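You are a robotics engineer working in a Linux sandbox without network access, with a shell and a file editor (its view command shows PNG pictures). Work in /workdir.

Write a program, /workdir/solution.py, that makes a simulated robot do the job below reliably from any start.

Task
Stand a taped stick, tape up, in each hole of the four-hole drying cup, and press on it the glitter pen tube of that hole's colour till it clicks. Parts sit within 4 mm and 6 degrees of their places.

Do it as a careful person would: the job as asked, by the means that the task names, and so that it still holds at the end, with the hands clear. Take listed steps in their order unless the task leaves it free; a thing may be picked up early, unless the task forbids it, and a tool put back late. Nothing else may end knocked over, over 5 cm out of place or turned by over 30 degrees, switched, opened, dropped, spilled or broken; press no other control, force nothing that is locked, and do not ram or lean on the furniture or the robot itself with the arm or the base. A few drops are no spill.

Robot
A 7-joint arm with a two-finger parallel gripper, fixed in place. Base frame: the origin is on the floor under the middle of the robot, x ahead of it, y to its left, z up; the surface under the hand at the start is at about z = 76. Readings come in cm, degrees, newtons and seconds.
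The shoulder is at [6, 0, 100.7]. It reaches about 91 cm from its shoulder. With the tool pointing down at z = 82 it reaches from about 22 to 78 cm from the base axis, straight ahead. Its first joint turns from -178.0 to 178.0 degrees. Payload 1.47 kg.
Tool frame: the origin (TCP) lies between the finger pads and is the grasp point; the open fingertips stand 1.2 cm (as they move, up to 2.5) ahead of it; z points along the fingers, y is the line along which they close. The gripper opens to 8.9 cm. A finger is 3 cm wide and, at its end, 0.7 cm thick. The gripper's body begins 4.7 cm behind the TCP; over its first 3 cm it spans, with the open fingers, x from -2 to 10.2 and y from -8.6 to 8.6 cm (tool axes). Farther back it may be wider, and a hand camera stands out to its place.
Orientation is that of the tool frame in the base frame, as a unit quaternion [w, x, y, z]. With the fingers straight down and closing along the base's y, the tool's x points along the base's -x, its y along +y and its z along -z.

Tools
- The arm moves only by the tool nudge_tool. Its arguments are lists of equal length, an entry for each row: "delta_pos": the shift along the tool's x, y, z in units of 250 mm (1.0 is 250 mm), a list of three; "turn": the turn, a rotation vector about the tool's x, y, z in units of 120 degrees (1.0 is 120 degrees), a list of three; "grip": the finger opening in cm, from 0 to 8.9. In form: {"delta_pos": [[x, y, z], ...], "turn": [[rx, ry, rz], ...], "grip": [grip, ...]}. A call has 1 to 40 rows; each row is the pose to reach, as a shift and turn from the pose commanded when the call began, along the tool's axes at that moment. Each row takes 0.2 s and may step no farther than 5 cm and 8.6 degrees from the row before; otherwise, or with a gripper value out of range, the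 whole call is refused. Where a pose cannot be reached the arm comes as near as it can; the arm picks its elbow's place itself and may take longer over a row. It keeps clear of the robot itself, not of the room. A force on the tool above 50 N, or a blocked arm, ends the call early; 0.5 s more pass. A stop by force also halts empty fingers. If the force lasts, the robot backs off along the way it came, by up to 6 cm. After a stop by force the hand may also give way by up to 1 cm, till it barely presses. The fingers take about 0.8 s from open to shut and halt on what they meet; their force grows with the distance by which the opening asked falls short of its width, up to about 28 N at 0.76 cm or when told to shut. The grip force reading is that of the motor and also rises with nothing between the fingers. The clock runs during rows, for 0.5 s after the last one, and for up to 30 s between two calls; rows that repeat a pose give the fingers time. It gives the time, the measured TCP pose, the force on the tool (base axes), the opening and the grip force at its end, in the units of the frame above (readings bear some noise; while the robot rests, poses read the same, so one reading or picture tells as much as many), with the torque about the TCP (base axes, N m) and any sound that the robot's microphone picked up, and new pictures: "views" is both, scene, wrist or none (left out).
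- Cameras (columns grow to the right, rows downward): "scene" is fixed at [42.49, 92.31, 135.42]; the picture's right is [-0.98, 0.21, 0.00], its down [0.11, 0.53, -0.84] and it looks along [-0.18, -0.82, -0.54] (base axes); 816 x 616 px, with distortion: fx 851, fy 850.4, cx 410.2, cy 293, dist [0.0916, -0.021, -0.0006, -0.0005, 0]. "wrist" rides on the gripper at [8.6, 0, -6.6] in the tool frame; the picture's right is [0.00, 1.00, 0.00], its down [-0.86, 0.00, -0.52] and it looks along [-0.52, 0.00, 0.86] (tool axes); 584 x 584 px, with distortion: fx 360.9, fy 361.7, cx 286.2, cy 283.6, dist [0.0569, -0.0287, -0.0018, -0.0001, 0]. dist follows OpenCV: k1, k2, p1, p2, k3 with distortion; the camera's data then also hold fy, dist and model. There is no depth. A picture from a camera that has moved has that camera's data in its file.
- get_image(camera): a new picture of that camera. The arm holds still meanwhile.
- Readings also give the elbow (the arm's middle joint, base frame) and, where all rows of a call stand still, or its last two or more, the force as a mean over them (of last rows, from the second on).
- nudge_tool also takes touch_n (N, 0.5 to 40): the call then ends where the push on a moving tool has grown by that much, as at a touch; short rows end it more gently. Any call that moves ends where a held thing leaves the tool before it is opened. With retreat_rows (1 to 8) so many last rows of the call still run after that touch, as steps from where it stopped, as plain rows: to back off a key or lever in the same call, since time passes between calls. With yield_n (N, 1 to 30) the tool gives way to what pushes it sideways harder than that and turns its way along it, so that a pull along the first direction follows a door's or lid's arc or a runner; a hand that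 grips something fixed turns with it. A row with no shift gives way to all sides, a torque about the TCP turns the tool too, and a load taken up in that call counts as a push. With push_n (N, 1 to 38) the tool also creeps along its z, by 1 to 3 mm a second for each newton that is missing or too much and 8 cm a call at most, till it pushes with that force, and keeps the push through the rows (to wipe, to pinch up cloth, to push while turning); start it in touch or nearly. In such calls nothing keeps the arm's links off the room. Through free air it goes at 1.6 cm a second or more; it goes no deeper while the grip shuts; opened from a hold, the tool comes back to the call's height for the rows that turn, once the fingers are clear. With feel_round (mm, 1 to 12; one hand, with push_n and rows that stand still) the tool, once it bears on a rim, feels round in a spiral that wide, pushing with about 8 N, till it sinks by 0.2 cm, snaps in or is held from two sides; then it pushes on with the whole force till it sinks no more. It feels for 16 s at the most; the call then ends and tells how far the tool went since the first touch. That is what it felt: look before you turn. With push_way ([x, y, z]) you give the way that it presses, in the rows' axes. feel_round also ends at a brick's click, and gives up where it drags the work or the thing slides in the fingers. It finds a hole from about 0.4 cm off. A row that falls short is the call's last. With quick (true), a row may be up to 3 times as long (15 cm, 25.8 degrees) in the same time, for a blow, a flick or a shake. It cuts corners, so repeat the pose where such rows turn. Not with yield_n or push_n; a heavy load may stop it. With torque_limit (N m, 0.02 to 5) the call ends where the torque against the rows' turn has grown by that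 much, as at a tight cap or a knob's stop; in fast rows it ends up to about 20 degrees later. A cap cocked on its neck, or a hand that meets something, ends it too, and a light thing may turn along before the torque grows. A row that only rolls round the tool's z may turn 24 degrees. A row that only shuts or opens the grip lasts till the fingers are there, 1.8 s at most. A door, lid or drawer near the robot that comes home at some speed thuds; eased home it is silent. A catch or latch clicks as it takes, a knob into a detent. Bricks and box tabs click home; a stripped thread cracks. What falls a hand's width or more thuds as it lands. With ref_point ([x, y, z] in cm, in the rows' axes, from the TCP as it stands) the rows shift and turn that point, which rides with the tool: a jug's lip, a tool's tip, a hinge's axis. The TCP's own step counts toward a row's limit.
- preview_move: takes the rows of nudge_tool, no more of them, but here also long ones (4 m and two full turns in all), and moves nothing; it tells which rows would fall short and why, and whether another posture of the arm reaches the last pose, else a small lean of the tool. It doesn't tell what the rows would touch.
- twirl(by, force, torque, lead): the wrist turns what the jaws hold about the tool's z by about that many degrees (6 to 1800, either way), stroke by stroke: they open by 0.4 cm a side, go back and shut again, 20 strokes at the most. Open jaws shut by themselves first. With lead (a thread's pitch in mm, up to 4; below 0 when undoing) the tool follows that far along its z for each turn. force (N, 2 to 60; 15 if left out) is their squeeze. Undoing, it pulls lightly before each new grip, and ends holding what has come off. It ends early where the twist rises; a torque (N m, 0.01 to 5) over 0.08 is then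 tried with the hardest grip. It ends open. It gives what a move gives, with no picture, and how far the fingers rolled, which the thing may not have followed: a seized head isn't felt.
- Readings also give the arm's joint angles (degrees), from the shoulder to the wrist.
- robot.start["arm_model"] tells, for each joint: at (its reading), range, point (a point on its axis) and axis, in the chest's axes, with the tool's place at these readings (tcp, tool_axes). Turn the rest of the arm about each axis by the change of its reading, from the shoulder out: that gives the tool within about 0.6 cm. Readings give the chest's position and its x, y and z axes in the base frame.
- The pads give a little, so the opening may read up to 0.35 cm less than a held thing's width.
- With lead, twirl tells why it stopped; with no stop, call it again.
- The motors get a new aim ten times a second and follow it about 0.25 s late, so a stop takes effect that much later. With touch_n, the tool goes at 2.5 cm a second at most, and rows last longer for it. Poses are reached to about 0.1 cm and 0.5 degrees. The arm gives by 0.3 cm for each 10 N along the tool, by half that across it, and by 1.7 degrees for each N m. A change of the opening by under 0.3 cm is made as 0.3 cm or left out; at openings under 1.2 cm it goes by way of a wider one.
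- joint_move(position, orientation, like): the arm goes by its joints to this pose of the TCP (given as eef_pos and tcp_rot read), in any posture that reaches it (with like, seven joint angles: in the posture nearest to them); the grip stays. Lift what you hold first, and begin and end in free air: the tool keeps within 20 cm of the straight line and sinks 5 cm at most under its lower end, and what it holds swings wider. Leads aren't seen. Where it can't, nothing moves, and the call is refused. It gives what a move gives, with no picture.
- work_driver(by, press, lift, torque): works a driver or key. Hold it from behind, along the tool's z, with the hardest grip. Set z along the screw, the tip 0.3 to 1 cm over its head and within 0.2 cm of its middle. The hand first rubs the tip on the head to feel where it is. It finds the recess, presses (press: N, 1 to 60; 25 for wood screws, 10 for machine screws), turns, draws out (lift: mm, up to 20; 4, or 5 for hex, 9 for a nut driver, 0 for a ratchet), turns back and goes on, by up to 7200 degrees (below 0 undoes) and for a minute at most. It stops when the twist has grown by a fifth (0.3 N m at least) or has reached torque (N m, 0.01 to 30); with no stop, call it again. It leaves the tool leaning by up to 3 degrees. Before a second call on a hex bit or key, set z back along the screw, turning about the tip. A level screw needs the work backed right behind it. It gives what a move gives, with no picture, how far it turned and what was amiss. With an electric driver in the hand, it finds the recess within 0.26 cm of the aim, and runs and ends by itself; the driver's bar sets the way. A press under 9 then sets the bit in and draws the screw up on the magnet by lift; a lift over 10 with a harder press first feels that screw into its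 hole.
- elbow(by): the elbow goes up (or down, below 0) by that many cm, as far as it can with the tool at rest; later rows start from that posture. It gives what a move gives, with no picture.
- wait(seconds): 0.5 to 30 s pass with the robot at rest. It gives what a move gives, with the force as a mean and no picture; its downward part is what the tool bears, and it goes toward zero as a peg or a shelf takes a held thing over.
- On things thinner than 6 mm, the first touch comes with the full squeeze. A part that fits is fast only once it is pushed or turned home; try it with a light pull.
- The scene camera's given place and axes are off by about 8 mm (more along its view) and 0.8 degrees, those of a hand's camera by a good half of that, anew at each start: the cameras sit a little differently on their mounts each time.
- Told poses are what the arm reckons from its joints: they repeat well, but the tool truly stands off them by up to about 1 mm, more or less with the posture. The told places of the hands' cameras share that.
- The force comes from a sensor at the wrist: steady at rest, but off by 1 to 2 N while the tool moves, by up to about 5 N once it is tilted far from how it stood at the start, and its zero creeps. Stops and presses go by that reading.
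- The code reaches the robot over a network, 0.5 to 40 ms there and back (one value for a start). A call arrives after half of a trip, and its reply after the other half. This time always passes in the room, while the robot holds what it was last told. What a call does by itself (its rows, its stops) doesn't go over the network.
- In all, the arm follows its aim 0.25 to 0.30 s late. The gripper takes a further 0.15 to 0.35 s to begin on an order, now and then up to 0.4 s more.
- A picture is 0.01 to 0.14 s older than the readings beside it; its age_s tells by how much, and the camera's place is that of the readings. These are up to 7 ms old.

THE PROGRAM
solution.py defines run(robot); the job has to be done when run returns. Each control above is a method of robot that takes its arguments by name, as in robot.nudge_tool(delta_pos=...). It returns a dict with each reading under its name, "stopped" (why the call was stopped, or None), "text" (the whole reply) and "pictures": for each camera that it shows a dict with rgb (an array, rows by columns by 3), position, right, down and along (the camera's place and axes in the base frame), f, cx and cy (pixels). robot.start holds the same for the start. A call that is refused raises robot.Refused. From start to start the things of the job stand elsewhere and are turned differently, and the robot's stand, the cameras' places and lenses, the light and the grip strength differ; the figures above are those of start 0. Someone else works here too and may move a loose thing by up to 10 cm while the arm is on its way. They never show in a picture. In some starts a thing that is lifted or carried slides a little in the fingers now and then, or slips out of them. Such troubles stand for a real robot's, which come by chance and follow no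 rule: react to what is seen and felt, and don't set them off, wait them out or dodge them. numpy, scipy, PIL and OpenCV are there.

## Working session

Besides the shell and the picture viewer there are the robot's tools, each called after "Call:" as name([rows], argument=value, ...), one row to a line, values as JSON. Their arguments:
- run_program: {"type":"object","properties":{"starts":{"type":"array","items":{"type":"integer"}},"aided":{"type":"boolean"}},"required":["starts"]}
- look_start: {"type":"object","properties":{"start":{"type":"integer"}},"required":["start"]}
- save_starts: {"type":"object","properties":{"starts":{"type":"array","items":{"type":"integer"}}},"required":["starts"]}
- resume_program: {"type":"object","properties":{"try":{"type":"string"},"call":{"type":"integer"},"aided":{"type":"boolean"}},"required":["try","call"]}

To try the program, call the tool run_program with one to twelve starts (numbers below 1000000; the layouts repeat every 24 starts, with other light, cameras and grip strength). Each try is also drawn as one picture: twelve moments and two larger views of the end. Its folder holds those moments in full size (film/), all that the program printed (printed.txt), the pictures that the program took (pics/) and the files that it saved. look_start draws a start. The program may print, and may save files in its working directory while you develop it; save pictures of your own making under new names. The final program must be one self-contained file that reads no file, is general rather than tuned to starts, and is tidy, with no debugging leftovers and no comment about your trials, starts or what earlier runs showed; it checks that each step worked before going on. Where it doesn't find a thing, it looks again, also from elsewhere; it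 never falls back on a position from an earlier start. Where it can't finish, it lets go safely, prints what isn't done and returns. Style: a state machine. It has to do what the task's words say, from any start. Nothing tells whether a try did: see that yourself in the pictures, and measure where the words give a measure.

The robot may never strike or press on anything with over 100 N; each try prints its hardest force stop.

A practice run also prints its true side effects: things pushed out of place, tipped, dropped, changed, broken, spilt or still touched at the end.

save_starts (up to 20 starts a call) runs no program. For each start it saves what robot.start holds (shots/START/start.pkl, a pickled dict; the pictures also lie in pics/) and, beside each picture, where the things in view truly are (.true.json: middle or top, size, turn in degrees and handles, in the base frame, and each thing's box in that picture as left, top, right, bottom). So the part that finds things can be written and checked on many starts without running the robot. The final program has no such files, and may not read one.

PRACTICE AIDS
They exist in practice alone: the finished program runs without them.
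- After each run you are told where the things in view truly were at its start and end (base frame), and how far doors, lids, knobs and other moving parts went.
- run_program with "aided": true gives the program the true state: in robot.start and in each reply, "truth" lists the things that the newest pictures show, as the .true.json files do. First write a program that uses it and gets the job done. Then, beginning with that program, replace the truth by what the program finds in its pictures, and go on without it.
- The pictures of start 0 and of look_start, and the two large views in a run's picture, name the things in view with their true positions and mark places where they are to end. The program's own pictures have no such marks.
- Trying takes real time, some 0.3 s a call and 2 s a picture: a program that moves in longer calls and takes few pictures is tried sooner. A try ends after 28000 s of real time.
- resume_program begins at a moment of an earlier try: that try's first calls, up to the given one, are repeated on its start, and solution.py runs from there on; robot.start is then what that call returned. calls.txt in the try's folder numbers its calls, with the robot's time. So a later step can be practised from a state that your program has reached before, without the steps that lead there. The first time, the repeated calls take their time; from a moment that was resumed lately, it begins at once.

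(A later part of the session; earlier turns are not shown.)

```bash
cd /workdir && wc -l src/*.py && cat src/a_base.py && cat src/b_vision.py
```

```text
  237 src/a_base.py
  493 src/b_vision.py
  112 src/c_arm.py
  212 src/d_scene.py
  516 src/e_job.py
 1570 total
"""Stand a taped stick in each hole of the drying cup and click the matching glitter tube onto it.

Lengths are in cm, angles in degrees, forces in N, and places in the robot's base frame.
"""
from collections import Counter, namedtuple
from enum import Enum, auto
from functools import partial
from itertools import islice, product

import cv2
import numpy as np
from scipy.optimize import least_squares, linear_sum_assignment
from scipy.spatial.transform import Rotation

# ---------------------------------------------------------------- the robot and the parts

UP = np.array([0.0, 0.0, 1.0])
SHOULDER = np.array([6.0, 0.0, 100.7])
WRIST_BACK, WRIST_OFFSET, ARM_LENGTH = 24.7, 7.6, 62.5   # wrist joint from the TCP; usable stretch
FOREARM_RADIUS, LOWEST_ELBOW = 6.0, 114.0
USUAL_JOINTS = (-25.0, 0.0, 100.0, 0.0, 75.0, 0.0)       # from the second joint on
FINGERTIP, PAD_HALF = 2.5, 1.55                          # ahead of the TCP when nearly shut; half width
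CAMERA_OUT, CAMERA_BACK = 8.6, 6.6                       # the hand's camera from the TCP
HOUSING_FROM = 0.88                                      # the hand may fill its picture from this share down
WIDE_OPEN = 8.5
LEAN = 25.0                                              # the tool's usual outward lean
MOST_LEAN = 65.0                                         # beyond it the hand hides a held part's tip

TABLE = 76.0
LID = TABLE + 11.2
CUP_RADIUS, HOLE_CIRCLE, RING_RADIUS = 4.7, 2.9, 1.32
BLOCK_HALF = np.array([8.5, 3.5])
PEG_HEIGHT = 2.8
SLOTS = 4.2 * np.array([-1.5, -0.5, 0.5, 1.5])
TAPE_LENGTH = 3.0
ROUNDING = 0.3                                           # of the edge at a part's top
OVERHEAD = TABLE + 37                                    # the empty hand clears everything from here up

RING_HUES = {"red": -2.0, "orange": 19.0, "yellow": 50.0, "teal": 180.0}
TAPE_HUE, WOOD_HUE = -140.0, 35.0

# mouth: the height at which the part's tip starts to go in; depth: how far it goes in from there
Kind = namedtuple("Kind", "name length radius tip_radius block_top stock_top mouth depth")
STICK = Kind("stick", 16.5, 0.35, 0.3, TABLE + 3.6, TABLE + 17.1, LID, 9.0)
TUBE = Kind("tube", 14.0, 0.6, 0.6, TABLE + 1.8, TABLE + 15.8, LID + 7.5, 3.0)

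Task = namedtuple("Task", "kind colour")
TASKS = [Task(kind, colour) for kind in (STICK, TUBE) for colour in RING_HUES]

# How a part sits in the fingers: the angle between the two, how far ahead of the TCP the part
# passes, and how far under its top.
Hold = namedtuple("Hold", "lean ahead down")

# Holds on a standing part, the surest first, each with the room that the hand has to have for it.
TOP_HOLDS = {Hold(LEAN, 0.0, 3.0): 0.3, Hold(LEAN, 0.0, 2.1): 0.3, Hold(LEAN, 0.0, 1.2): 0.15,
             Hold(LEAN, 2.2, 3.2): 0.15, Hold(LEAN, 3.6, 4.4): 0.15}

PICK_LOOKS = [(7, 9), (1, 5)]    # the hand looks at a standing part from so far back and above its top
CUP_LOOKS = (12.0, 8.5)          # a held part is looked at so far from the cup's middle
LAST_LEG = 3.0                   # and comes over its place in a straight line this long
SIDE_APPROACH = 6.0              # the hand comes at a fallen part from so far off
AIM_ERROR, CATCH = 0.3, 0.2      # how far off the aim may be; how near it must be for a part to slip in
MOST_SETBACKS, MOST_PRESSES = 5, 3

Block = namedtuple("Block", "centre yaw")
Grasp = namedtuple("Grasp", "pos rot width rod")    # rod: the part as it lies once the fingers have shut

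# The tool's azimuth, the side of the cup that it comes from, and the tip's height on the way and at its lowest.
Delivery = namedtuple("Delivery", "azimuth side height lowest")


class Trouble(Exception):
    """The step in hand did not go as planned."""


class Rod:
    """A stick or a tube. Its tip is the end that goes in: the bare end or the open end."""

    def __init__(self, kind, top, axis=UP, colour=None, hue=TAPE_HUE):
        self.kind, self.top, self.axis = kind, np.array(top, float), unit(axis)
        self.colour, self.hue = colour, hue

    @property
    def tip(self):
        return self.top - self.kind.length * self.axis

    @property
    def middle(self):
        return self.top - self.kind.length / 2 * self.axis

    @property
    def upright(self):
        return self.axis[2] > np.cos(np.radians(8))

    @property
    def axes(self):
        """A frame with z along the rod and x pointing under it."""
        return turn(UP, bearing(self.axis)) @ turn((0, 1, 0), np.degrees(np.arccos(self.axis[2])))

    def points(self):
        return np.linspace(self.tip, self.top, 25)

    def at(self, top, axis=UP):
        return Rod(self.kind, top, axis, self.colour, self.hue)

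    def moved(self, shift=(0, 0, 0), rot=np.eye(3)):
        return self.at(rot @ self.top + shift, rot @ self.axis)

    def seen_from(self, pos, rot):
        """The same part in the frame of the tool."""
        return self.moved(-pos).moved(rot=rot.T)

    def through(self, tip, top):
        """The same part, laid midway between two points."""
        return self.at((tip + top + self.kind.length * unit(top - tip)) / 2, top - tip)

    def reversed(self):
        return self.at(self.tip, -self.axis)

    def swung(self, angle, down):
        """The same part, turned on the table about a point so far under its top."""
        pivot = self.top - down * self.axis
        return self.moved(-pivot).moved(pivot, turn(UP, angle))

    def grasp(self, hold, roll):
        """The tool's pose for a hold, rolled round the part by an angle."""
        rot = self.axes @ frame(roll, hold.lean)
        return self.top - hold.down * self.axis - hold.ahead * rot[:, 2], rot


# ---------------------------------------------------------------- geometry

def unit(a):
    return a / np.maximum(np.linalg.norm(a, axis=-1, keepdims=True), 1e-9)


def wrap(angle):
    return (angle + 180.0) % 360.0 - 180.0


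def heading(azimuth):
    a = np.radians(azimuth)
    return np.stack([np.cos(a), np.sin(a), np.zeros_like(a)], -1)


def bearing(vector):
    return np.degrees(np.arctan2(vector[..., 1], vector[..., 0]))


def azimuth_of(point):
    return bearing(point - SHOULDER)


def level(point, z):
    return np.array([point[0], point[1], z], float)


def flat_distance(a, b):
    return np.linalg.norm(a[..., :2] - b[..., :2], axis=-1)


def turn(axis, angle):
    return Rotation.from_rotvec(np.radians(angle) * np.asarray(axis, float)).as_matrix()


def frame(azimuth, lean=LEAN):
    """Tool axes for fingers that lean from straight down toward an azimuth, camera on that side."""
    out, s, c = heading(azimuth), np.sin(np.radians(lean)), np.cos(np.radians(lean))
    z, x = s * out - c * UP, c * out + s * UP
    return np.column_stack([x, np.cross(z, x), z])


def twist(pos, rot):
    """How far the tool is turned from facing straight out from the shoulder."""
    return wrap(bearing(rot[:, 1]) + 90 - azimuth_of(pos))


def in_reach(pos, rot):
    arm = pos - WRIST_BACK * rot[:, 2] - SHOULDER
    along = arm @ rot[:, 2]
    return np.hypot(along, np.linalg.norm(arm - along * rot[:, 2]) - WRIST_OFFSET) <= ARM_LENGTH


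def pulled_in(pos, rot):
    """The place itself, or the nearest one toward the robot that the arm reaches."""
    inward = -heading(azimuth_of(pos))
    return next((p for p in pos + np.arange(0, 40, 0.5)[:, None] * inward if in_reach(p, rot)), pos)


def column(pos, rot, z):
    """Poses from a pose straight up to a height, giving way toward the robot where the reach ends."""
    heights = np.linspace(pos[2], z, int((z - pos[2]) / 2.4) + 2)
    return [(pos, rot)] + [(pulled_in(level(pos, height), rot), rot) for height in heights[1:]]


def path(stops, step, turn_step):
    """Closely spaced poses on straight lines through some poses, the first left out."""
    poses = []
    for (p0, r0), (p1, r1) in zip(stops, stops[1:]):
        spin = Rotation.from_matrix(r0.T @ r1).as_rotvec(degrees=True)
        count = int(max(1, np.ceil(np.linalg.norm(p1 - p0) / step), np.ceil(np.linalg.norm(spin) / turn_step)))
        poses += [(p0 + t * (p1 - p0), r0 @ turn(spin, t)) for t in np.arange(1, count + 1) / count]
    return poses


def grid(centre, half, step, z):
    a = np.arange(-half, half + step / 2, step)
    x, y = np.meshgrid(centre[0] + a, centre[1] + a, indexing="ij")
    return np.stack([x, y, np.full_like(x, z)], -1)


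def hand_boxes(width):
    """The hand as boxes (low corner, high corner) in the tool frame; the first eight are the fingers."""
    w = width / 2
    side = [((-PAD_HALF, w, 1.6), (PAD_HALF, w + 0.8, FINGERTIP)),
            ((-PAD_HALF, w, -2.0), (PAD_HALF, w + 1.15, 1.6)),
            ((-PAD_HALF, w, -3.2), (PAD_HALF, w + 2.2, -2.0)),
            ((-1.7, 0.4, -6.0), (1.7, w + 4.3, -3.2))]
    mirrored = [((lo[0], -hi[1], lo[2]), (hi[0], -lo[1], hi[2])) for lo, hi in side]
    body = [((-2.4, -5.8, -16.0), (3.8, 5.8, -4.7)),
            ((-4.7, -2.0, -12.5), (-2.0, 2.0, -6.5)),
            ((3.8, -2.4, -12.0), (10.3, 2.4, -4.7)),
            ((-4.5, -4.5, -19.0), (4.5, 4.5, -12.0)),
            ((-8.0, -8.0, -30.0), (8.0, 8.0, -19.0))]
    return np.array(side + mirrored + body)


def corners(boxes):
    return np.stack([np.stack([boxes[:, i, 0], boxes[:, j, 1], boxes[:, k, 2]], -1)
                     for i, j, k in product((0, 1), repeat=3)], 1)


def distance_to_line(points, a, b):
    along = np.clip((points - a) @ unit(b - a), 0, np.linalg.norm(b - a))
    return np.linalg.norm(points - a - along[..., None] * unit(b - a), axis=-1)


# ---------------------------------------------------------------- pictures

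class Optics:
    """What is learnt about the wrist camera: its offset on the mount, and its black and white."""

    def __init__(self):
        self.mount = np.zeros(6)
        self.black, self.white = np.zeros(3), np.full(3, 255.0)


class View:
    """One picture, with the camera's model and the pixels that the hand does not hide."""

    def __init__(self, reply, camera, optics):
        picture = reply["pictures"][camera]
        self.rgb = cv2.GaussianBlur(picture["rgb"].astype(np.float32), (0, 0), 0.6)
        self.told_pos = np.array(picture["position"], float)
        self.told_rot = Rotation.from_matrix(
            np.column_stack([picture["right"], picture["down"], picture["along"]])).as_matrix()
        self.matrix = np.array([[picture["f"], 0, picture["cx"]],
                                [0, picture.get("fy", picture["f"]), picture["cy"]], [0, 0, 1.0]])
        self.dist = np.array(picture.get("dist", np.zeros(5)), float)
        self.apply(optics)
        self.cup = None
        self.free = np.zeros(self.rgb.shape[:2], np.float32)
        self.free[2:-2, 2:-2] = 1
        if camera == "wrist":
            self.free[int(HOUSING_FROM * len(self.free)):] = 0
            pos, rot = pose_of(reply)
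            for box in corners(hand_boxes(reply["width"])[:8]):
                self.blank(pos + box @ rot.T, 9)

    def blank(self, points, border):
        hull = cv2.convexHull(self.project(points).astype(np.int32))
        cv2.fillConvexPoly(self.free, hull, 0)
        cv2.polylines(self.free, [hull], True, 0, border)

    def allow_for(self, rods, cup):
        """From now on leave out the pixels on some rods, and the points behind the cup."""
        self.cup = cup
        for rod in rods:
            self.blank(outline(self, rod)[0], 5)

    def place(self, mount):
        self.pos = self.told_pos + self.told_rot @ mount[:3]
        self.rot = self.told_rot @ turn(mount[3:], 1.0)

    def apply(self, optics):
        """Colours become (red against cyan, yellow against blue, lightness), with the lid as white."""
        self.place(optics.mount)
        r, g, b = np.moveaxis(100 * (self.rgb - optics.black) / (optics.white - optics.black), -1, 0)
        self.colour = np.dstack([r - (g + b) / 2, 0.866 * (g - b), (r + g + b) / 3]).astype(np.float32)

    def project(self, points):
        c = (points - self.pos) @ self.rot
        x, y = np.moveaxis(np.clip(c[..., :2] / np.maximum(c[..., 2:], 1e-3), -1.5, 1.5), -1, 0)
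        k1, k2, p1, p2, k3 = self.dist
        r2 = x * x + y * y
        gain = 1 + r2 * (k1 + r2 * (k2 + r2 * k3))
        bent = np.stack([x * gain + 2 * p1 * x * y + p2 * (r2 + 2 * x * x),
                         y * gain + 2 * p2 * x * y + p1 * (r2 + 2 * y * y)], -1)
        return bent * self.matrix.diagonal()[:2] + self.matrix[:2, 2]

    def on_plane(self, pixels, z):
        xy = cv2.undistortPoints(pixels.reshape(-1, 1, 2), self.matrix, self.dist).reshape(-1, 2)
        rays = np.c_[xy, np.ones(len(xy))] @ self.rot.T
        return self.pos + rays * (z - self.pos[2]) / rays[:, 2:]

    def sees(self, pixels):
        return sample(self.free, pixels) > 0.99

    def locate(self, points):
        """The pixels of points in space, and whether nothing known hides them."""
        pixels = self.project(points)
        if self.cup is None:
            return pixels, self.sees(pixels)
        sight = self.pos - points
        under_lid = (LID - points[..., 2]) / sight[..., 2]
        nearest = ((self.cup - points) * sight)[..., :2].sum(-1) / ((sight[..., :2] ** 2).sum(-1) + 1e-6)
        passing = points + np.minimum(np.maximum(nearest, 0), under_lid)[..., None] * sight
        return pixels, self.sees(pixels) & ((under_lid < 0) | (flat_distance(passing, self.cup) > CUP_RADIUS))


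def pose_of(reply):
    w, x, y, z = reply["tcp_rot"]
    return np.array(reply["eef_pos"], float), Rotation.from_quat([x, y, z, w]).as_matrix()


def sample(image, pixels):
    flat = pixels.reshape(-1, 2).astype(np.float32)
    width = 512 if len(flat) > 512 else max(len(flat), 1)
    padded = np.concatenate([flat, np.zeros((width - len(flat) % width, 2), np.float32)])
    values = cv2.remap(image, padded.reshape(-1, width, 2), None, cv2.INTER_LINEAR,
                       borderMode=cv2.BORDER_REPLICATE)
    return values.reshape(-1, *image.shape[2:])[:len(flat)].reshape(pixels.shape[:-1] + image.shape[2:])


def tint(colour, hue, spread, chroma):
    """0 to 1: how clearly a colour lies within a spread of a hue."""
    near = np.clip((spread - np.abs(wrap(bearing(colour) - hue))) / 8 + 0.5, 0, 1)
    return near * np.clip(np.hypot(colour[..., 0], colour[..., 1]) / chroma - 0.5, 0, 1)


def colour_at(views, points):
    """The median colour of some points, over the views that show them."""
    colours = np.concatenate([sample(view.colour, pixels)[seen] for view in views for pixels, seen in [view.locate(points)]])
    return np.median(colours, 0) if len(colours) else np.zeros(3)


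def plan_view(views, points):
    """The colours of a level grid, as a median over views, which leaves out what stands above it."""
    layers = np.sort([np.where(view.sees(pixels)[..., None], sample(view.colour, pixels), np.inf)
                      for view in views for pixels in [view.project(points)]], 0)
    count = np.isfinite(layers).sum(0, keepdims=True)
< truncated lines 359-464 >
...6], x[6:9], max(np.median(np.abs(errors)) for errors in misfits(x))


# ---------------------------------------------------------------- finding sticks and tubes

def find_blocks(views, centre, z):
    """Wooden rectangles of the blocks' size on a darker ground, the likeliest first."""
    step, yaws = 0.3, np.arange(0, 180, 3.0)
    points, patch = grid(centre, 48, step, z), grid((0, 0), 10.8, step, 0)
    wood = np.clip(plan_view(views, points) @ heading(WOOD_HUE) / 25, 0, 1).astype(np.float32)
    scores = []
    for yaw in yaws:
        outside = (np.abs(patch @ heading(yaw + np.array([0, 90.0])).T) - BLOCK_HALF).max(-1)
        cover = np.clip(0.5 - outside / step, 0, 1)
        inner, outer = cover * (outside > -2), (1 - cover) * (outside < 1.2)
        scores.append(cv2.filter2D(wood, -1, (inner / inner.sum() - outer / outer.sum()).astype(np.float32)))
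    scores = np.array(scores)
    best = scores.max(0)
    return [Block(points[i], yaws[scores[:, i[0], i[1]].argmax()])
            for i in peaks(best, points, 3, 9.0) if best[i] > 0.4]


def outline(view, rod):
    """Points round a rod's silhouette, their distances from its tip, and their normals in the picture."""
    kind, sight = rod.kind, unit(rod.middle - view.pos)
    side = unit(np.cross(rod.axis, sight))
    lengthwise = np.cross(sight, side)                      # toward the top, as the camera sees it
    across = np.cross(side, rod.axis) * np.sign(np.cross(side, rod.axis) @ lengthwise)
    arc = heading(np.linspace(0, 180, 13))[:, :2]
    rim, rim_normals = arc @ np.array([side, across]), arc @ np.array([side, lengthwise])
    along = np.linspace(0, kind.length - ROUNDING, 58)[1:-1]
    spine = rod.tip + along[:, None] * rod.axis
    flank = np.where(along > kind.length - TAPE_LENGTH, kind.radius, kind.tip_radius)[:, None] * side
    crown = rod.top - ROUNDING * rod.axis + (kind.radius - ROUNDING) * rim + ROUNDING * rim_normals
    points = np.r_[spine + flank, crown, (spine - flank)[::-1], rod.tip - kind.tip_radius * rim]
    pixels = view.project(points)
    normals = unit((np.roll(pixels, -1, 0) - np.roll(pixels, 1, 0))[:, ::-1] * [1, -1])
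    normals *= np.sign((normals * (pixels - pixels.mean(0))).sum())
    return points, np.r_[along, np.full(13, kind.length), along[::-1], np.zeros(13)], normals


def contrast(view, pixels, others, half_at):
    jump = np.linalg.norm(sample(view.rgb, pixels) - sample(view.rgb, others), axis=-1)
    return jump / (jump + half_at)


def edge_strength(view, pixels, normals, half_at):
    return contrast(view, pixels + 1.3 * normals, pixels - 1.3 * normals, half_at)


def best_shift(score, reach):
    """The level shift, up to a reach, that scores best; a long one has to score better."""
    best = np.zeros(3)
    for half, step in ((reach, 0.06), (0.06, 0.015)):
        shifts = grid(best, half, step, 0).reshape(-1, 3)
        best = shifts[(score(shifts) - 0.15 * (shifts ** 2).sum(1)).argmax()]
    return best


def fit_standing(views, rod, reach):
    """Shift an upright rod so that the outline of its upper part lies on edges."""
    parts = []
    for view in views:
        points, along, normals = outline(view, rod)
        used = (along > rod.kind.length - TAPE_LENGTH) & view.sees(view.project(points))
        if used.sum() >= 10:
            parts.append((view, points[used], normals[used], np.where(along[used] == rod.kind.length, 2.0, 1.0)))
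    if not parts:
        return rod
    return rod.moved(best_shift(lambda shifts: np.mean(
        [np.average(edge_strength(view, view.project(points + shifts[:, None]), normals, 30), 1, weights)
         for view, points, normals, weights in parts], 0), reach))


def hue_of(views, rod):
    return bearing(colour_at(views, rod.top - np.linspace(0, 2.5, 8)[:, None] * rod.axis))


def stands_out(views, rod):
    """0 to 1: how clearly the top of a rod shows, in most views, as a stripe of its own colour."""
    spine = rod.top - np.linspace(0.4, 5.0 if rod.kind is TUBE else TAPE_LENGTH - 0.3, 20)[:, None] * rod.axis
    scores = []
    for view in views:
        pixels, seen = view.locate(spine)
        edge = view.project(spine + rod.kind.radius * unit(np.cross(rod.axis, rod.top - view.pos))) - pixels
        inside = np.mean([sample(view.colour, pixels + share * edge) for share in (-0.5, 0, 0.5)], 0)
        jump = np.min([np.linalg.norm(inside - sample(view.colour, pixels + side * (edge + 2 * unit(edge))), axis=-1)
                       for side in (1, -1)], 0)
        if seen.sum() >= 8:
            scores.append((jump / (jump + 8) * tint(inside, rod.hue, 25, 8))[seen].mean())
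    return np.median(scores) if scores else 0.0


def seen_standing(views, rod, reach):
    """The rod where it stands within a reach of its expected place, or None."""
    rod = fit_standing(views, rod, reach)
    trace("standing", rod.top, stands_out(views, rod), hue_of(views, rod), rod.hue)
    return rod if stands_out(views, rod) > (0.3 if len(views) == 1 else 0.5) else None


def find_stock(views, kind, centre):
    """The block that holds the most parts of a kind, and those parts; the block is None if none shows."""
    stocks = [(None, [])]
    for block in find_blocks(views, centre, kind.block_top):
        rods = [fit_standing(views, Rod(kind, level(block.centre + slot * heading(block.yaw), kind.stock_top)), 0.6)
                for slot in SLOTS]
        rods = [Rod(kind, rod.top, hue=hue_of(views, rod)) for rod in rods]
        rods = [rod for rod in rods if (abs(wrap(rod.hue - TAPE_HUE)) < 22) == (kind is STICK)]
        trace("slots", kind.name, block.centre, np.array([stands_out(views, rod) for rod in rods]))
        stocks.append((block, [rod for rod in rods if stands_out(views, rod) > 0.6]))
    return max(stocks, key=lambda stock: len(stock[1]))


def name_colours(tubes, hues):
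    """Give the tubes their colours; hues holds the colours to look for and the hue to expect of each."""
    gaps = np.abs(wrap(np.array(list(hues.values()))[:, None] - [tube.hue for tube in tubes]))
    return [Rod(TUBE, tubes[k].top, UP, list(hues)[i], tubes[k].hue)
            for i, k in zip(*linear_sum_assignment(gaps ** 2)) if gaps[i, k] < 28]


def find_held_tip(views, rod, pivot, sideways):
    """A point in line of sight with a held rod's tip: there the views share an edge with a plain ground beyond."""
    last = views[-1]
    points, along, normals = outline(last, rod)
    used = along < 3.0
    normals, end = normals[used], along[used] == 0
    shifts = np.array(list(product(np.arange(-3.5, 3.5, 0.04), np.arange(-0.6, 0.61, 0.03))))
    shifts = shifts @ np.array([np.cross(sideways, rod.axis), sideways])
    pixels = last.project(points[used] + shifts[:, None] * (1 - along[used, None] / np.linalg.norm(pivot - rod.tip)))
    arc, outward = pixels[:, end], normals[end]
    arc_edge = np.min([edge_strength(view, arc, outward, 10) for view in views], 0).mean(1)
    flank_edge = np.min([edge_strength(view, pixels[:, ~end], normals[~end], 20) for view in views], 0).mean(1)
    clutter = np.min([np.max([contrast(view, arc + 2 * outward, arc + far * outward, 10) for far in (5, 9)], 0).mean(1)
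                      for view in views], 0)
    score = arc_edge + 0.4 * flank_edge - clutter
    k = (score - np.minimum(0.2 * (shifts ** 2).sum(1), 0.08 + 0.03 * np.linalg.norm(shifts, axis=1))).argmax()
    trace("tip", shifts[k] @ np.array([np.cross(sideways, rod.axis), sideways]).T, score[k])
    return rod.tip + shifts[k] * (score[k] > 0.3)


def fit_held(views, rod, pos, rot):
    """A held rod, swung about the pinch till its tip is where it shows. The views differ only in their background."""
    pivot = rod.top - max((rod.top - pos - 1.2 * rot[:, 2]) @ rod.axis, 0.5) * rod.axis
    for _ in range(2):
        tip = find_held_tip(views, rod, pivot, rot[:, 1])
        rod = rod.at(tip + rod.kind.length * unit(pivot - tip), pivot - tip)
    return rod


# ---------------------------------------------------------------- finding a part that has fallen

def coloured(views, rod):
    """Each view with a mask of what has the colour of a tube, or of a stick's tape."""
    return [(view, tint(view.colour, rod.hue, 23, 8 if rod.kind is TUBE else 15).astype(np.float32)) for view in views]


def likenesses(views, rod):
    """Each view with a mask of what could belong to a part."""
    def white(colour):
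        chroma, light = np.hypot(colour[..., 0], colour[..., 1]), colour[..., 2]
        return np.clip((light - 28) / 10, 0, 1) * np.clip((0.45 * light - chroma) / 6, 0, 1)

    return [(view, mask if rod.kind is TUBE else np.maximum(mask, white(view.colour)))
            for view, mask in coloured(views, rod)]


def tone(view):
    """The colours of a view in a form that shade and exposure hardly change."""
    light = np.maximum(view.colour[..., 2:] + 10, 5)
    return np.dstack([view.colour[..., :2] / light, 0.12 * np.log(light)])


def find_fallen(before, views, rod, centre, props):
    """The rod, lying, standing or leaning on a prop, where its colour shows anew in the views; and a score."""
    near = np.ones((5, 5), np.uint8)
    masks = likenesses(views, rod)
    tones = [(tone(view), cv2.erode(tone(old), near), cv2.dilate(tone(old), near)) for view, old in zip(views, before)]

    def evidence(points):
        total = count = 0
        for (view, mask), old, (now, low, high) in zip(masks, before, tones):
            (pixels, seen), (old_pixels, seen_before) = view.locate(points), old.locate(points)
            seen, colour = seen & seen_before, sample(now, pixels)
            change = np.linalg.norm(colour - np.clip(colour, sample(low, old_pixels), sample(high, old_pixels)), axis=-1)
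            total, count = total + seen * sample(mask, pixels) * np.clip(change / 0.06 - 0.6, 0, 1), count + seen
        return total / np.maximum(count, 2.8)

    length, floor = rod.kind.length, TABLE + rod.kind.tip_radius
    ground = grid(centre, 42, 0.4, 0).reshape(-1, 3)
    ground = ground[flat_distance(ground, SHOULDER) > 32]
    layers = (ground + z * UP for z in np.arange(floor, LID + 15, 0.6))
    cloud = np.concatenate([layer[support(masks, layer) > 0.5] for layer in layers])
    cloud = cloud[evidence(cloud) > 0.4]
    seeds = cloud[support(coloured(views, rod), cloud) > 0.4]
    if len(seeds) < 3:
        return rod, 0.0
    rng = np.random.default_rng(0)
    a, b = rng.choice(seeds, 60000), rng.choice(cloud, 60000)
    usable = np.argsort(np.abs(np.linalg.norm(b - a, axis=1) - 0.7 * length) // 3, kind="stable")[:2000]
    count = int(2 * length)
    lines = ((a + b) / 2)[usable, None] + unit(b - a)[usable, None] * np.linspace(-length, length, 2 * count + 1)[:, None]
    aside = 1.6 * heading(bearing(b - a) + 90)[usable, None]
    narrow = evidence(lines) - np.minimum(evidence(lines + aside), evidence(lines - aside))
    sums = np.cumsum(np.where(lines[..., 2] > TABLE - 0.3, narrow, -1), 1)
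    low = np.array([lines[:, count:, 2], lines[:, :-count, 2]]) < STICK.block_top + 2
    middles = (lines[:, count:] + lines[:, :-count]) / 2
    steady = (flat_distance(middles[:, :, None], props).min(-1) < 9) | (flat_distance(middles, lines[:, count:]) < 1)
    borne = low.all(0) | low.any(0) & steady | (flat_distance(middles, centre) < CUP_RADIUS + 2)
    score = borne * (sums[:, count:] - sums[:, :-count]) / count
    line, start = np.unravel_index(score.argmax(), score.shape)
    ends = sorted([lines[line, start + 1], lines[line, start + count]], key=lambda end: end[2])
    return rod.through(*ends), score.max()


def fit_rod(views, rod, reach):
    """Move a rod freely in space till its outline lies on edges and its inside has its colour."""
    masks = likenesses(views, rod)

    def score(tip_shifts, top_shifts):
        total = count = 0
        for view, mask in masks:
            points, along, normals = outline(view, rod)
            share = along[:, None] / rod.kind.length
            used = view.locate(points)[1]
            pixels = view.project((points + tip_shifts[:, None] * (1 - share) + top_shifts[:, None] * share)[:, used])
            inside = sample(mask, pixels - 2.0 * normals[used])
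            total += (edge_strength(view, pixels, normals[used], 30) * (0.3 + 0.7 * inside)).sum(1)
            count += used.sum()
        return total / max(count, 1)

    best = 0.0
    for half in (reach, reach / 2, reach / 4, reach / 8, reach / 16):
        across = grid((0, 0), half, half / 5, 0).reshape(-1, 3) @ rod.axes.T
        slide, still = np.linspace(-2 * half, 2 * half, 41)[:, None] * rod.axis, np.zeros_like(across)
        for tip_shifts, top_shifts in ((across, across), (across, still), (still, across), (across, -across), (slide, slide)):
            scores = score(tip_shifts, top_shifts)
            k, best = scores.argmax(), scores.max()
            rod = rod.through(rod.tip + tip_shifts[k], rod.top + top_shifts[k])
    return rod, best


def top_first(views, rod):
    """The rod with its ends named rightly: a stick's top is taped, and a tube's tip shows a dark bore."""
    turned = rod.reversed()
    if rod.kind is STICK:
        return max(rod, turned, key=lambda way: support(coloured(views, rod), way.points()[-4:-1]).sum())
    if abs(rod.axis[2]) > 0.4:
        return max(rod, turned, key=lambda way: way.axis[2])
    return max(rod, turned, key=lambda way: bore_score(views, way))


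def bore_score(views, rod):
    """How clearly a dark spot shows in the face of a tube's tip, in the view that faces it best."""
    view = max(views, key=lambda view: unit(rod.tip - view.pos) @ rod.axis)
    strength = view.colour @ heading(rod.hue)
    strength = (strength / np.median(sample(strength, view.project(rod.points()[2:8])))).astype(np.float32)
    ring = heading(np.arange(0, 360, 22.5)) @ rod.axes.T
    centres = rod.tip + grid((0, 0), 0.3, 0.03, 0).reshape(-1, 3)[:, ::-1] @ rod.axes.T
    rim, bore = (sample(strength, view.project(centres[:, None] + radius * ring)) for radius in (0.52, 0.2))
    trace("bore", unit(rod.tip - view.pos) @ rod.axis, (rim.mean(1) - bore.mean(1)).max())
    return (rim.mean(1) - bore.mean(1)).max()


def bare_places(views, rod, centre):
    """The rod laid flat in each place where the dark table is bare all round it, the nearest first."""
    dark = [(view, ((view.colour[..., 2] < 42) & (flat_distance(view.colour, UP) < 10)).astype(np.float32)) for view in views]
    middles = grid(centre, 30, 2.5, TABLE).reshape(-1, 3)
    patch = np.array(list(product(np.linspace(-1, 1, 15) * (rod.kind.length / 2 + 1.5), np.linspace(-3, 3, 5), [0])))
    places = [rod.at(middle + rod.kind.tip_radius * UP + rod.kind.length / 2 * heading(azimuth), heading(azimuth))
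              for azimuth in np.arange(0, 360, 20.0)
              for middle in middles[support(dark, middles[:, None] + patch @ turn(UP, azimuth).T).min(1) > 0.6]]
    return sorted(places, key=lambda place: flat_distance(place.top, rod.top) + flat_distance(place.tip, rod.tip))
```

```bash
cd /workdir && cat src/c_arm.py && cat src/d_scene.py
```

```text
# ---------------------------------------------------------------- the arm

class Arm:
    """Straight moves in the base frame. It keeps the commanded pose and the part that it holds."""

    def __init__(self, robot):
        self.robot, self.reply, self.optics = robot, robot.start, Optics()
        self.pos, self.rot = pose_of(self.reply)
        self.grip = min(self.reply["width"], WIDE_OPEN)
        self.held = None        # a Rod in the tool frame

    @property
    def measured(self):
        return pose_of(self.reply)[0]

    @property
    def push(self):
        """How hard the tool presses down."""
        return self.reply["contact_force"][2]

    @property
    def heard_click(self):
        lines = [line for line in self.reply["text"].splitlines() if line.startswith("heard")]
        return any("snap" in line or "click" in line for line in lines)

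    def held_now(self):
        """The held part in the base frame."""
        return self.held.moved(self.measured, self.rot)

    def hold(self, rod):
        """Note a part, given in the base frame, as held."""
        self.held = rod.seen_from(self.measured, self.rot)

    def rows(self, poses):
        return {"delta_pos": [(self.rot.T @ (p - self.pos) / 25).tolist() for p, _ in poses],
                "turn": [(Rotation.from_matrix(self.rot.T @ r).as_rotvec(degrees=True) / 120).tolist()
                         for _, r in poses],
                "grip": [float(self.grip)] * len(poses)}

    def move(self, pos=None, rot=None, grip=None, step=None, rest=0, via=(), **options):
        """Go straight to a pose, then rest for some rows. Tells whether nothing stopped the move."""
        goal = (self.pos if pos is None else pos, self.rot if rot is None else rot)
        self.grip = self.grip if grip is None else grip
        step, turn_step = (step or 2.5, 5.0) if self.held else (step or 4.0, 7.0)
        poses = path([(self.pos, self.rot), *via, goal], step, turn_step) + [goal] * rest
        options.setdefault("views", "none")
        for first in range(0, len(poses), 36):
            batch = poses[first:first + 36]
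            self.reply = self.robot.nudge_tool(**self.rows(batch), **options)
            self.settle(batch)
            if self.reply["stopped"]:
                return False
        return True

    def settle(self, poses):
        """Take over the pose that a call ended in, and notice a part that has slipped out."""
        pos, rot = pose_of(self.reply)
        self.pos, self.rot = poses[-1]
        if self.reply["stopped"]:
            self.pos, self.rot = pos, min(poses, key=lambda pose: np.linalg.norm(pose[0] - pos))[1]
        elif np.linalg.norm(self.reply["contact_force"]) < 4 and np.linalg.norm(pos - self.pos) > 0.3:
            self.pos = pos
        if Rotation.from_matrix(rot.T @ self.rot).magnitude() > np.radians(1.2):
            self.rot = rot
        if self.held and (self.reply["width"] < 0.3 or "left the tool" in (self.reply["stopped"] or "")):
            self.held = None
            raise Trouble("the part slipped out of the fingers")

    def reach(self, pos, rot=None, **options):
        """A move through free air, which has to arrive."""
        if not self.move(pos, rot, **options) or np.linalg.norm(self.measured - pos) > 1.5:
            raise Trouble("the hand did not get to its place")

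    def follow(self, poses):
        """Go through poses in free air, unless the hand is at the last one already."""
        pos, rot = poses[-1]
        if np.linalg.norm(pos - self.pos) > 0.05 or not np.allclose(rot, self.rot, atol=0.005):
            self.reach(pos, rot, via=poses[1:-1])

    def rise(self, z):
        self.follow(column(self.pos, self.rot, max(z, self.pos[2])))

    def lift_elbow(self):
        if self.reply["elbow"][2] < LOWEST_ELBOW + 8:
            self.reply = self.robot.elbow(by=20)

    def untangle(self):
        """Where the joints have wound up, go high above the things and back to the usual posture."""
        joints, azimuth = np.array(self.reply["joint angles"]), azimuth_of(self.pos)
        if np.all(np.abs(joints[[0, 2, 4, 5, 6]] - [azimuth, 0, 0, 90, 0]) < [80, 100, 100, 90, 165]):
            return
        z = max(self.pos[2], OVERHEAD + (20 if self.held else 7))
        pos, rot = level(SHOULDER + 42 * heading(azimuth), z), frame(azimuth)
        self.move(pos, rot, via=column(self.pos, self.rot, z)[1:])
        if self.pos[2] > z - 8:
            trace("untangle", joints)
            self.reply = self.robot.joint_move(
                position=pos.tolist(), orientation=np.roll(Rotation.from_matrix(rot).as_quat(), 1).tolist(),
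                like=[float(azimuth), *USUAL_JOINTS])
            self.settle([(pos, rot)])
            trace("untangled", self.reply["joint angles"], self.reply["eef_pos"], self.reply["stopped"])

    def look(self):
        self.move(rest=2, views="wrist")
        return View(self.reply, "wrist", self.optics)

    def let_go(self):
        """Open the fingers just enough to free what is between them."""
        self.held = None
        self.move(grip=self.reply["width"] + 1.2)


# ---------------------------------------------------------------- what stands where, and where the hand fits

class Scene:
    def __init__(self):
        self.cup, self.hole_number = None, {}
        self.hues = dict(RING_HUES)     # of the tubes
        self.blocks = {}                # kind -> Block
        self.loose = []                 # parts that are not in the cup yet
        self.placed = set()             # tasks that are done

    def hole(self, colour):
        return holes_of(self.cup)[self.hole_number[colour]]

    def home(self, task):
        """A part as it stands when its task is done."""
        kind, colour = task
        top = level(self.hole(colour), kind.mouth - kind.depth + kind.length)
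        return Rod(STICK, top) if kind is STICK else Rod(TUBE, top, UP, colour, self.hues[colour])

    def rods(self):
        return self.loose + [self.home(task) for task in self.placed]

    def missing(self):
        """A likeness of each part whose place is not known."""
        known = [rod.colour for rod in self.rods()]
        sticks = [self.home(task) for task in TASKS if task.kind is STICK][known.count(None):]
        return sticks + [self.home(task) for task in TASKS if task.kind is TUBE and task.colour not in known]

    def ground(self, point):
        """The height of the table, block or lid under a point."""
        if flat_distance(point, self.cup) < CUP_RADIUS:
            return LID
        for block in self.blocks.values():
            if (np.abs(heading(block.yaw + np.array([0, 90.0])) @ (point - block.centre)) < BLOCK_HALF).all():
                return block.centre[2]
        return TABLE

    def props(self):
        """The places of what a part can lean on: the cup, and the slots of the blocks."""
        slots = [block.centre + slot * heading(block.yaw) for block in self.blocks.values() for slot in SLOTS]
        return np.array([level(self.cup, LID), *slots])

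    def settled(self, rod):
        """A fallen rod with each end that is about on the ground put right on it."""
        ends = [(end, self.ground(end) + rod.kind.tip_radius) for end in (rod.tip, rod.top)]
        return rod.through(*[level(end, z) if abs(end[2] - z) < 0.55 else end for end, z in ends])

    def obstacles(self, spare):
        """Balls (x, y, z, radius) that fill out everything on the table but one part."""
        clouds = [(rod.points(), rod.kind.radius) for rod in self.rods() if rod is not spare]
        if self.cup is not None:
            ring, centre = heading(np.arange(0, 360, 12.0)), level(self.cup, 0)
            clouds += [(centre + z * UP + (CUP_RADIUS - 0.5) * ring, 0.5) for z in np.arange(LID - 0.5, TABLE, -0.9)]
            clouds += [(centre + (LID - 0.5) * UP + radius * ring, 0.5) for radius in (1.0, 2.6)]
        for kind, block in self.blocks.items():
            axes = heading(block.yaw + np.array([0, 90.0]))
            spots = np.array(list(product(np.linspace(-1, 1, 17), np.linspace(-1, 1, 7)))) * (BLOCK_HALF - 0.4)
            clouds.append((block.centre - 0.5 * UP + spots @ axes, 0.5))
            if kind is TUBE:
                clouds += [(block.centre + SLOTS[:, None] * axes[0] + z * UP, 0.4) for z in (1.2, PEG_HEIGHT - 0.4)]
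        return np.concatenate([np.c_[cloud, np.full(len(cloud), r)] for cloud, r in clouds] + [np.zeros((1, 4))])

    def clearance(self, poses, width, held=None, spare=None):
        """The least gap that the hand, the forearm and a held part leave to the table and the things."""
        balls, boxes = self.obstacles(spare), hand_boxes(width)
        extremes = np.concatenate([corners(boxes).reshape(-1, 3)] + ([held.points()] if held else []))
        least = np.inf
        for pos, rot in poses:
            local = (balls[:, :3] - pos) @ rot
            beyond = np.maximum(boxes[:, None, 0] - local, local - boxes[:, None, 1])
            gaps = (np.linalg.norm(np.maximum(beyond, 0), axis=-1) + np.minimum(beyond.max(-1), 0)).min(0)
            wrist = pos - WRIST_BACK * rot[:, 2]
            elbow = level((wrist + SHOULDER) / 2, max(wrist[2], LOWEST_ELBOW))
            gaps = np.minimum(gaps, distance_to_line(balls[:, :3], wrist, elbow) - FOREARM_RADIUS)
            if held:
                gaps = np.minimum(gaps, distance_to_line(local, held.tip, held.top) - held.kind.radius)
            least = min(least, (gaps - balls[:, 3]).min(), (extremes @ rot[2]).min() + pos[2] - TABLE)
        return least

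    def room(self, poses, width, held=None, spare=None):
        """The clearance up to what is ample; below zero where a pose is out of reach."""
        lowest = min((corners(hand_boxes(width)) @ rot[2]).min() + pos[2] - TABLE for pos, rot in poses)
        if lowest < 0 or not all(in_reach(*pose) for pose in poses):
            return -1.0
        return min(self.clearance(poses, width, held, spare), 0.6)

    def plan_top_grasp(self, rod, task, width):
        """The hold and the azimuth with which to take a standing part to its place, or None."""
        def room(hold, azimuth):
            looks = [(rod.top - back * heading(azimuth) + above * UP, frame(azimuth)) for back, above in PICK_LOOKS]
            return self.room(looks + [rod.grasp(hold, azimuth)], width, spare=rod)

        out = azimuth_of(rod.top)
        for hold, least in TOP_HOLDS.items():
            azimuth = out + max(np.arange(-135, 136, 15.0), key=lambda swing: room(hold, out + swing) - abs(swing) / 600)
            trace("room", hold.down, room(hold, azimuth), azimuth - out)
            if room(hold, azimuth) > least and self.plan_delivery(rod.seen_from(*rod.grasp(hold, azimuth)), task, rod, least):
                return hold, azimuth
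        return None

    def side_grasp(self, rod, hold, width, spare):
        """The tool's pose for a hold on a fallen part, if the hand has room for it."""
        def merit(roll):
            pos, rot = rod.grasp(hold, roll)
            poses = [(pos - back * rot[:, 2], rot) for back in (0.45, 2.0, 4.0, SIDE_APPROACH)]
            return self.room(poses, width, spare=spare) - min(abs(roll), 50) / 200

        rolls = (0, 4, 8, 15, 30, 45) + ((70, 100, 130, 160) if abs(rod.axis[2]) > 0.4 else ())
        roll = max((sign * roll for roll in rolls for sign in (1, -1)), key=merit)
        return rod.grasp(hold, roll) if merit(roll) > 0.2 else None

    def plan_side_grasp(self, rod, task):
        """A way to take a fallen part so that it can go straight into its place, or None."""
        width = 2 * rod.kind.radius + 1.1
        depths = ((50, 0.5), (75, 1.0), (90, 1.2), (90, 1.7), (90, shallowest(rod.kind, 90)))
        for down, (lean, ahead) in product((1.6, 4.6, 3.0, 6.0, 7.5, 9.0), depths):
            pose = self.side_grasp(rod, Hold(lean, ahead, down), width, rod)
            if pose and self.plan_delivery(rod.seen_from(*pose), task, rod):
                trace("side grasp", lean, ahead, down)
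                return Grasp(*pose, width, rod)
        return None

    def plan_fetch(self, rod, places):
        """A way to take a fallen part anyhow, so as to lay it in one of some places; or None.

        Where the hand cannot stand square to the part, the closing fingers turn it by a skew.
        A leaning hand pinches with a corner of its pads, which lies by an inset nearer to the tip.
        """
        kind = rod.kind
        downs = kind.length / 2 + np.array([0, 1, -1, 2, -2, 2.7, -2.7]) * kind.length / 5.6
        leans = ((90, 0.0), (115, 1.2), (130, 1.5), (142, 1.9))
        for skew, (lean, inset), down, way in product((0, 17, -17, 32, -32), leans, downs, (1, -1)):
            width = (2 * kind.radius + 2 * PAD_HALF * np.sin(np.radians(abs(skew)))) / np.cos(np.radians(skew)) + 1.1
            swung = (rod if way > 0 else rod.reversed()).swung(skew, down)
            pose = self.side_grasp(swung, Hold(lean, shallowest(kind, lean), down - inset), width, rod)
            if pose and (skew == 0 or self.gap_round(swung, rod) > 0):
                grasp = Grasp(*pose, width, swung if way > 0 else swung.reversed())
                if self.plan_lay_down(grasp, places, rod):
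                    trace("fetch", skew, lean, down, way)
                    return grasp
        return None

    def plan_lay_down(self, grasp, places, spare):
        """The first of some places in which a grasped part can be laid, and the tool's axes for that; or None."""
        for place in places:
            change = place.axes @ grasp.rod.axes.T
            pos, rot = place.top + change @ (grasp.pos - grasp.rod.top), change @ grasp.rot
            poses = [(pos + rise * UP, rot) for rise in (1, 4, 8)]
            if abs(twist(pos, rot)) < 150 and self.room(poses, grasp.width, spare=spare) > 0.5:
                return place, rot
        return None

    def handy_places(self, places, spare):
        """The first few of some places for a lying part from which it is easy to take."""
        easy = Hold(90, shallowest(spare.kind, 90), 1.6)
        return list(islice((place for place in places if self.side_grasp(place, easy, 5.0, spare)), 40))

    def gap_round(self, rod, spare):
        balls = self.obstacles(spare)
        return (distance_to_line(balls[:, :3], rod.tip, rod.top) - balls[:, 3]).min() - rod.kind.radius

    def plan_gauge(self, held, places):
        """The tool's pose that stands a held part on the table in the first of some places that suits, or None."""
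        for place, swing in product(places, (0, 45, -45)):
            rot = frame(azimuth_of(place.middle) + swing, lean_of(held))
            pos = level(place.middle, TABLE) - rot @ held.tip
            if self.room([(pos + rise * UP, rot) for rise in range(-1, 20, 4)], 3.0) > 0.5:
                return pos, rot
        return None

    def plan_delivery(self, held, task, spare=None, least=0.1, favoured=0.0):
        """How to bring a held part to its place with some room, or None."""
        if not 0 < lean_of(held) < 100:
            return None
        hole, centre, kind = self.hole(task.colour), level(self.cup, LID), task.kind
        sides = [bearing(block.centre - centre) for block in [self.blocks.get(kind)] if block] + [bearing(hole - centre)]
        lowest = max(kind.mouth - kind.depth, LID + 2.4 - kind.length + held.top @ held.axis)
        width = 2 * kind.radius + 1.2

        def room(swing, side, height):
            rot = frame(azimuth_of(hole) + swing, lean_of(held))
            stops = [(level(spot, height) + off * heading(side) - rot @ held.tip, rot)
                     for spot, off in ((centre, CUP_LOOKS[-1]), (hole, LAST_LEG), (hole, 0))]
            coming = path(stops, 1.6, 5.0)
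            going = [(level(hole, z) - rot @ held.tip, rot) for z in np.linspace(height, lowest, 4)]
            return min(self.room(coming, width, held, spare), self.room(going, width, spare=spare))

        for height in np.linspace(safe_height(held), TUBE.mouth + 1.7, 3):
            swing, side = max(product(np.arange(-120, 121, 15.0), sides), key=lambda way: (
                room(*way, height) - abs(way[0] - favoured) / 600 - 0.1 * (way[1] != sides[0])))
            trace("delivery", swing, sides.index(side), height - TUBE.mouth, room(swing, side, height))
            if room(swing, side, height) > least:
                return Delivery(azimuth_of(hole) + swing, side, height, lowest)
        return None


def shallowest(kind, lean):
    """How far ahead of the TCP a part lies when the fingertips all but touch what it rests on."""
    s, c = np.sin(np.radians(lean)), np.cos(np.radians(lean))
    return FINGERTIP + (PAD_HALF * abs(c) - kind.tip_radius + 0.1) / s


def lean_of(held):
    """The tool's lean at which a held part stands upright."""
    return np.degrees(np.arctan2(held.axis[0], -held.axis[2]))


def safe_height(held):
    """Where a held part's tip stays over the sticks in the cup, even if the part slides down in the fingers."""
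    return TUBE.mouth + np.clip(held.top @ held.axis + 3.0, 2.2, 5.5)
```

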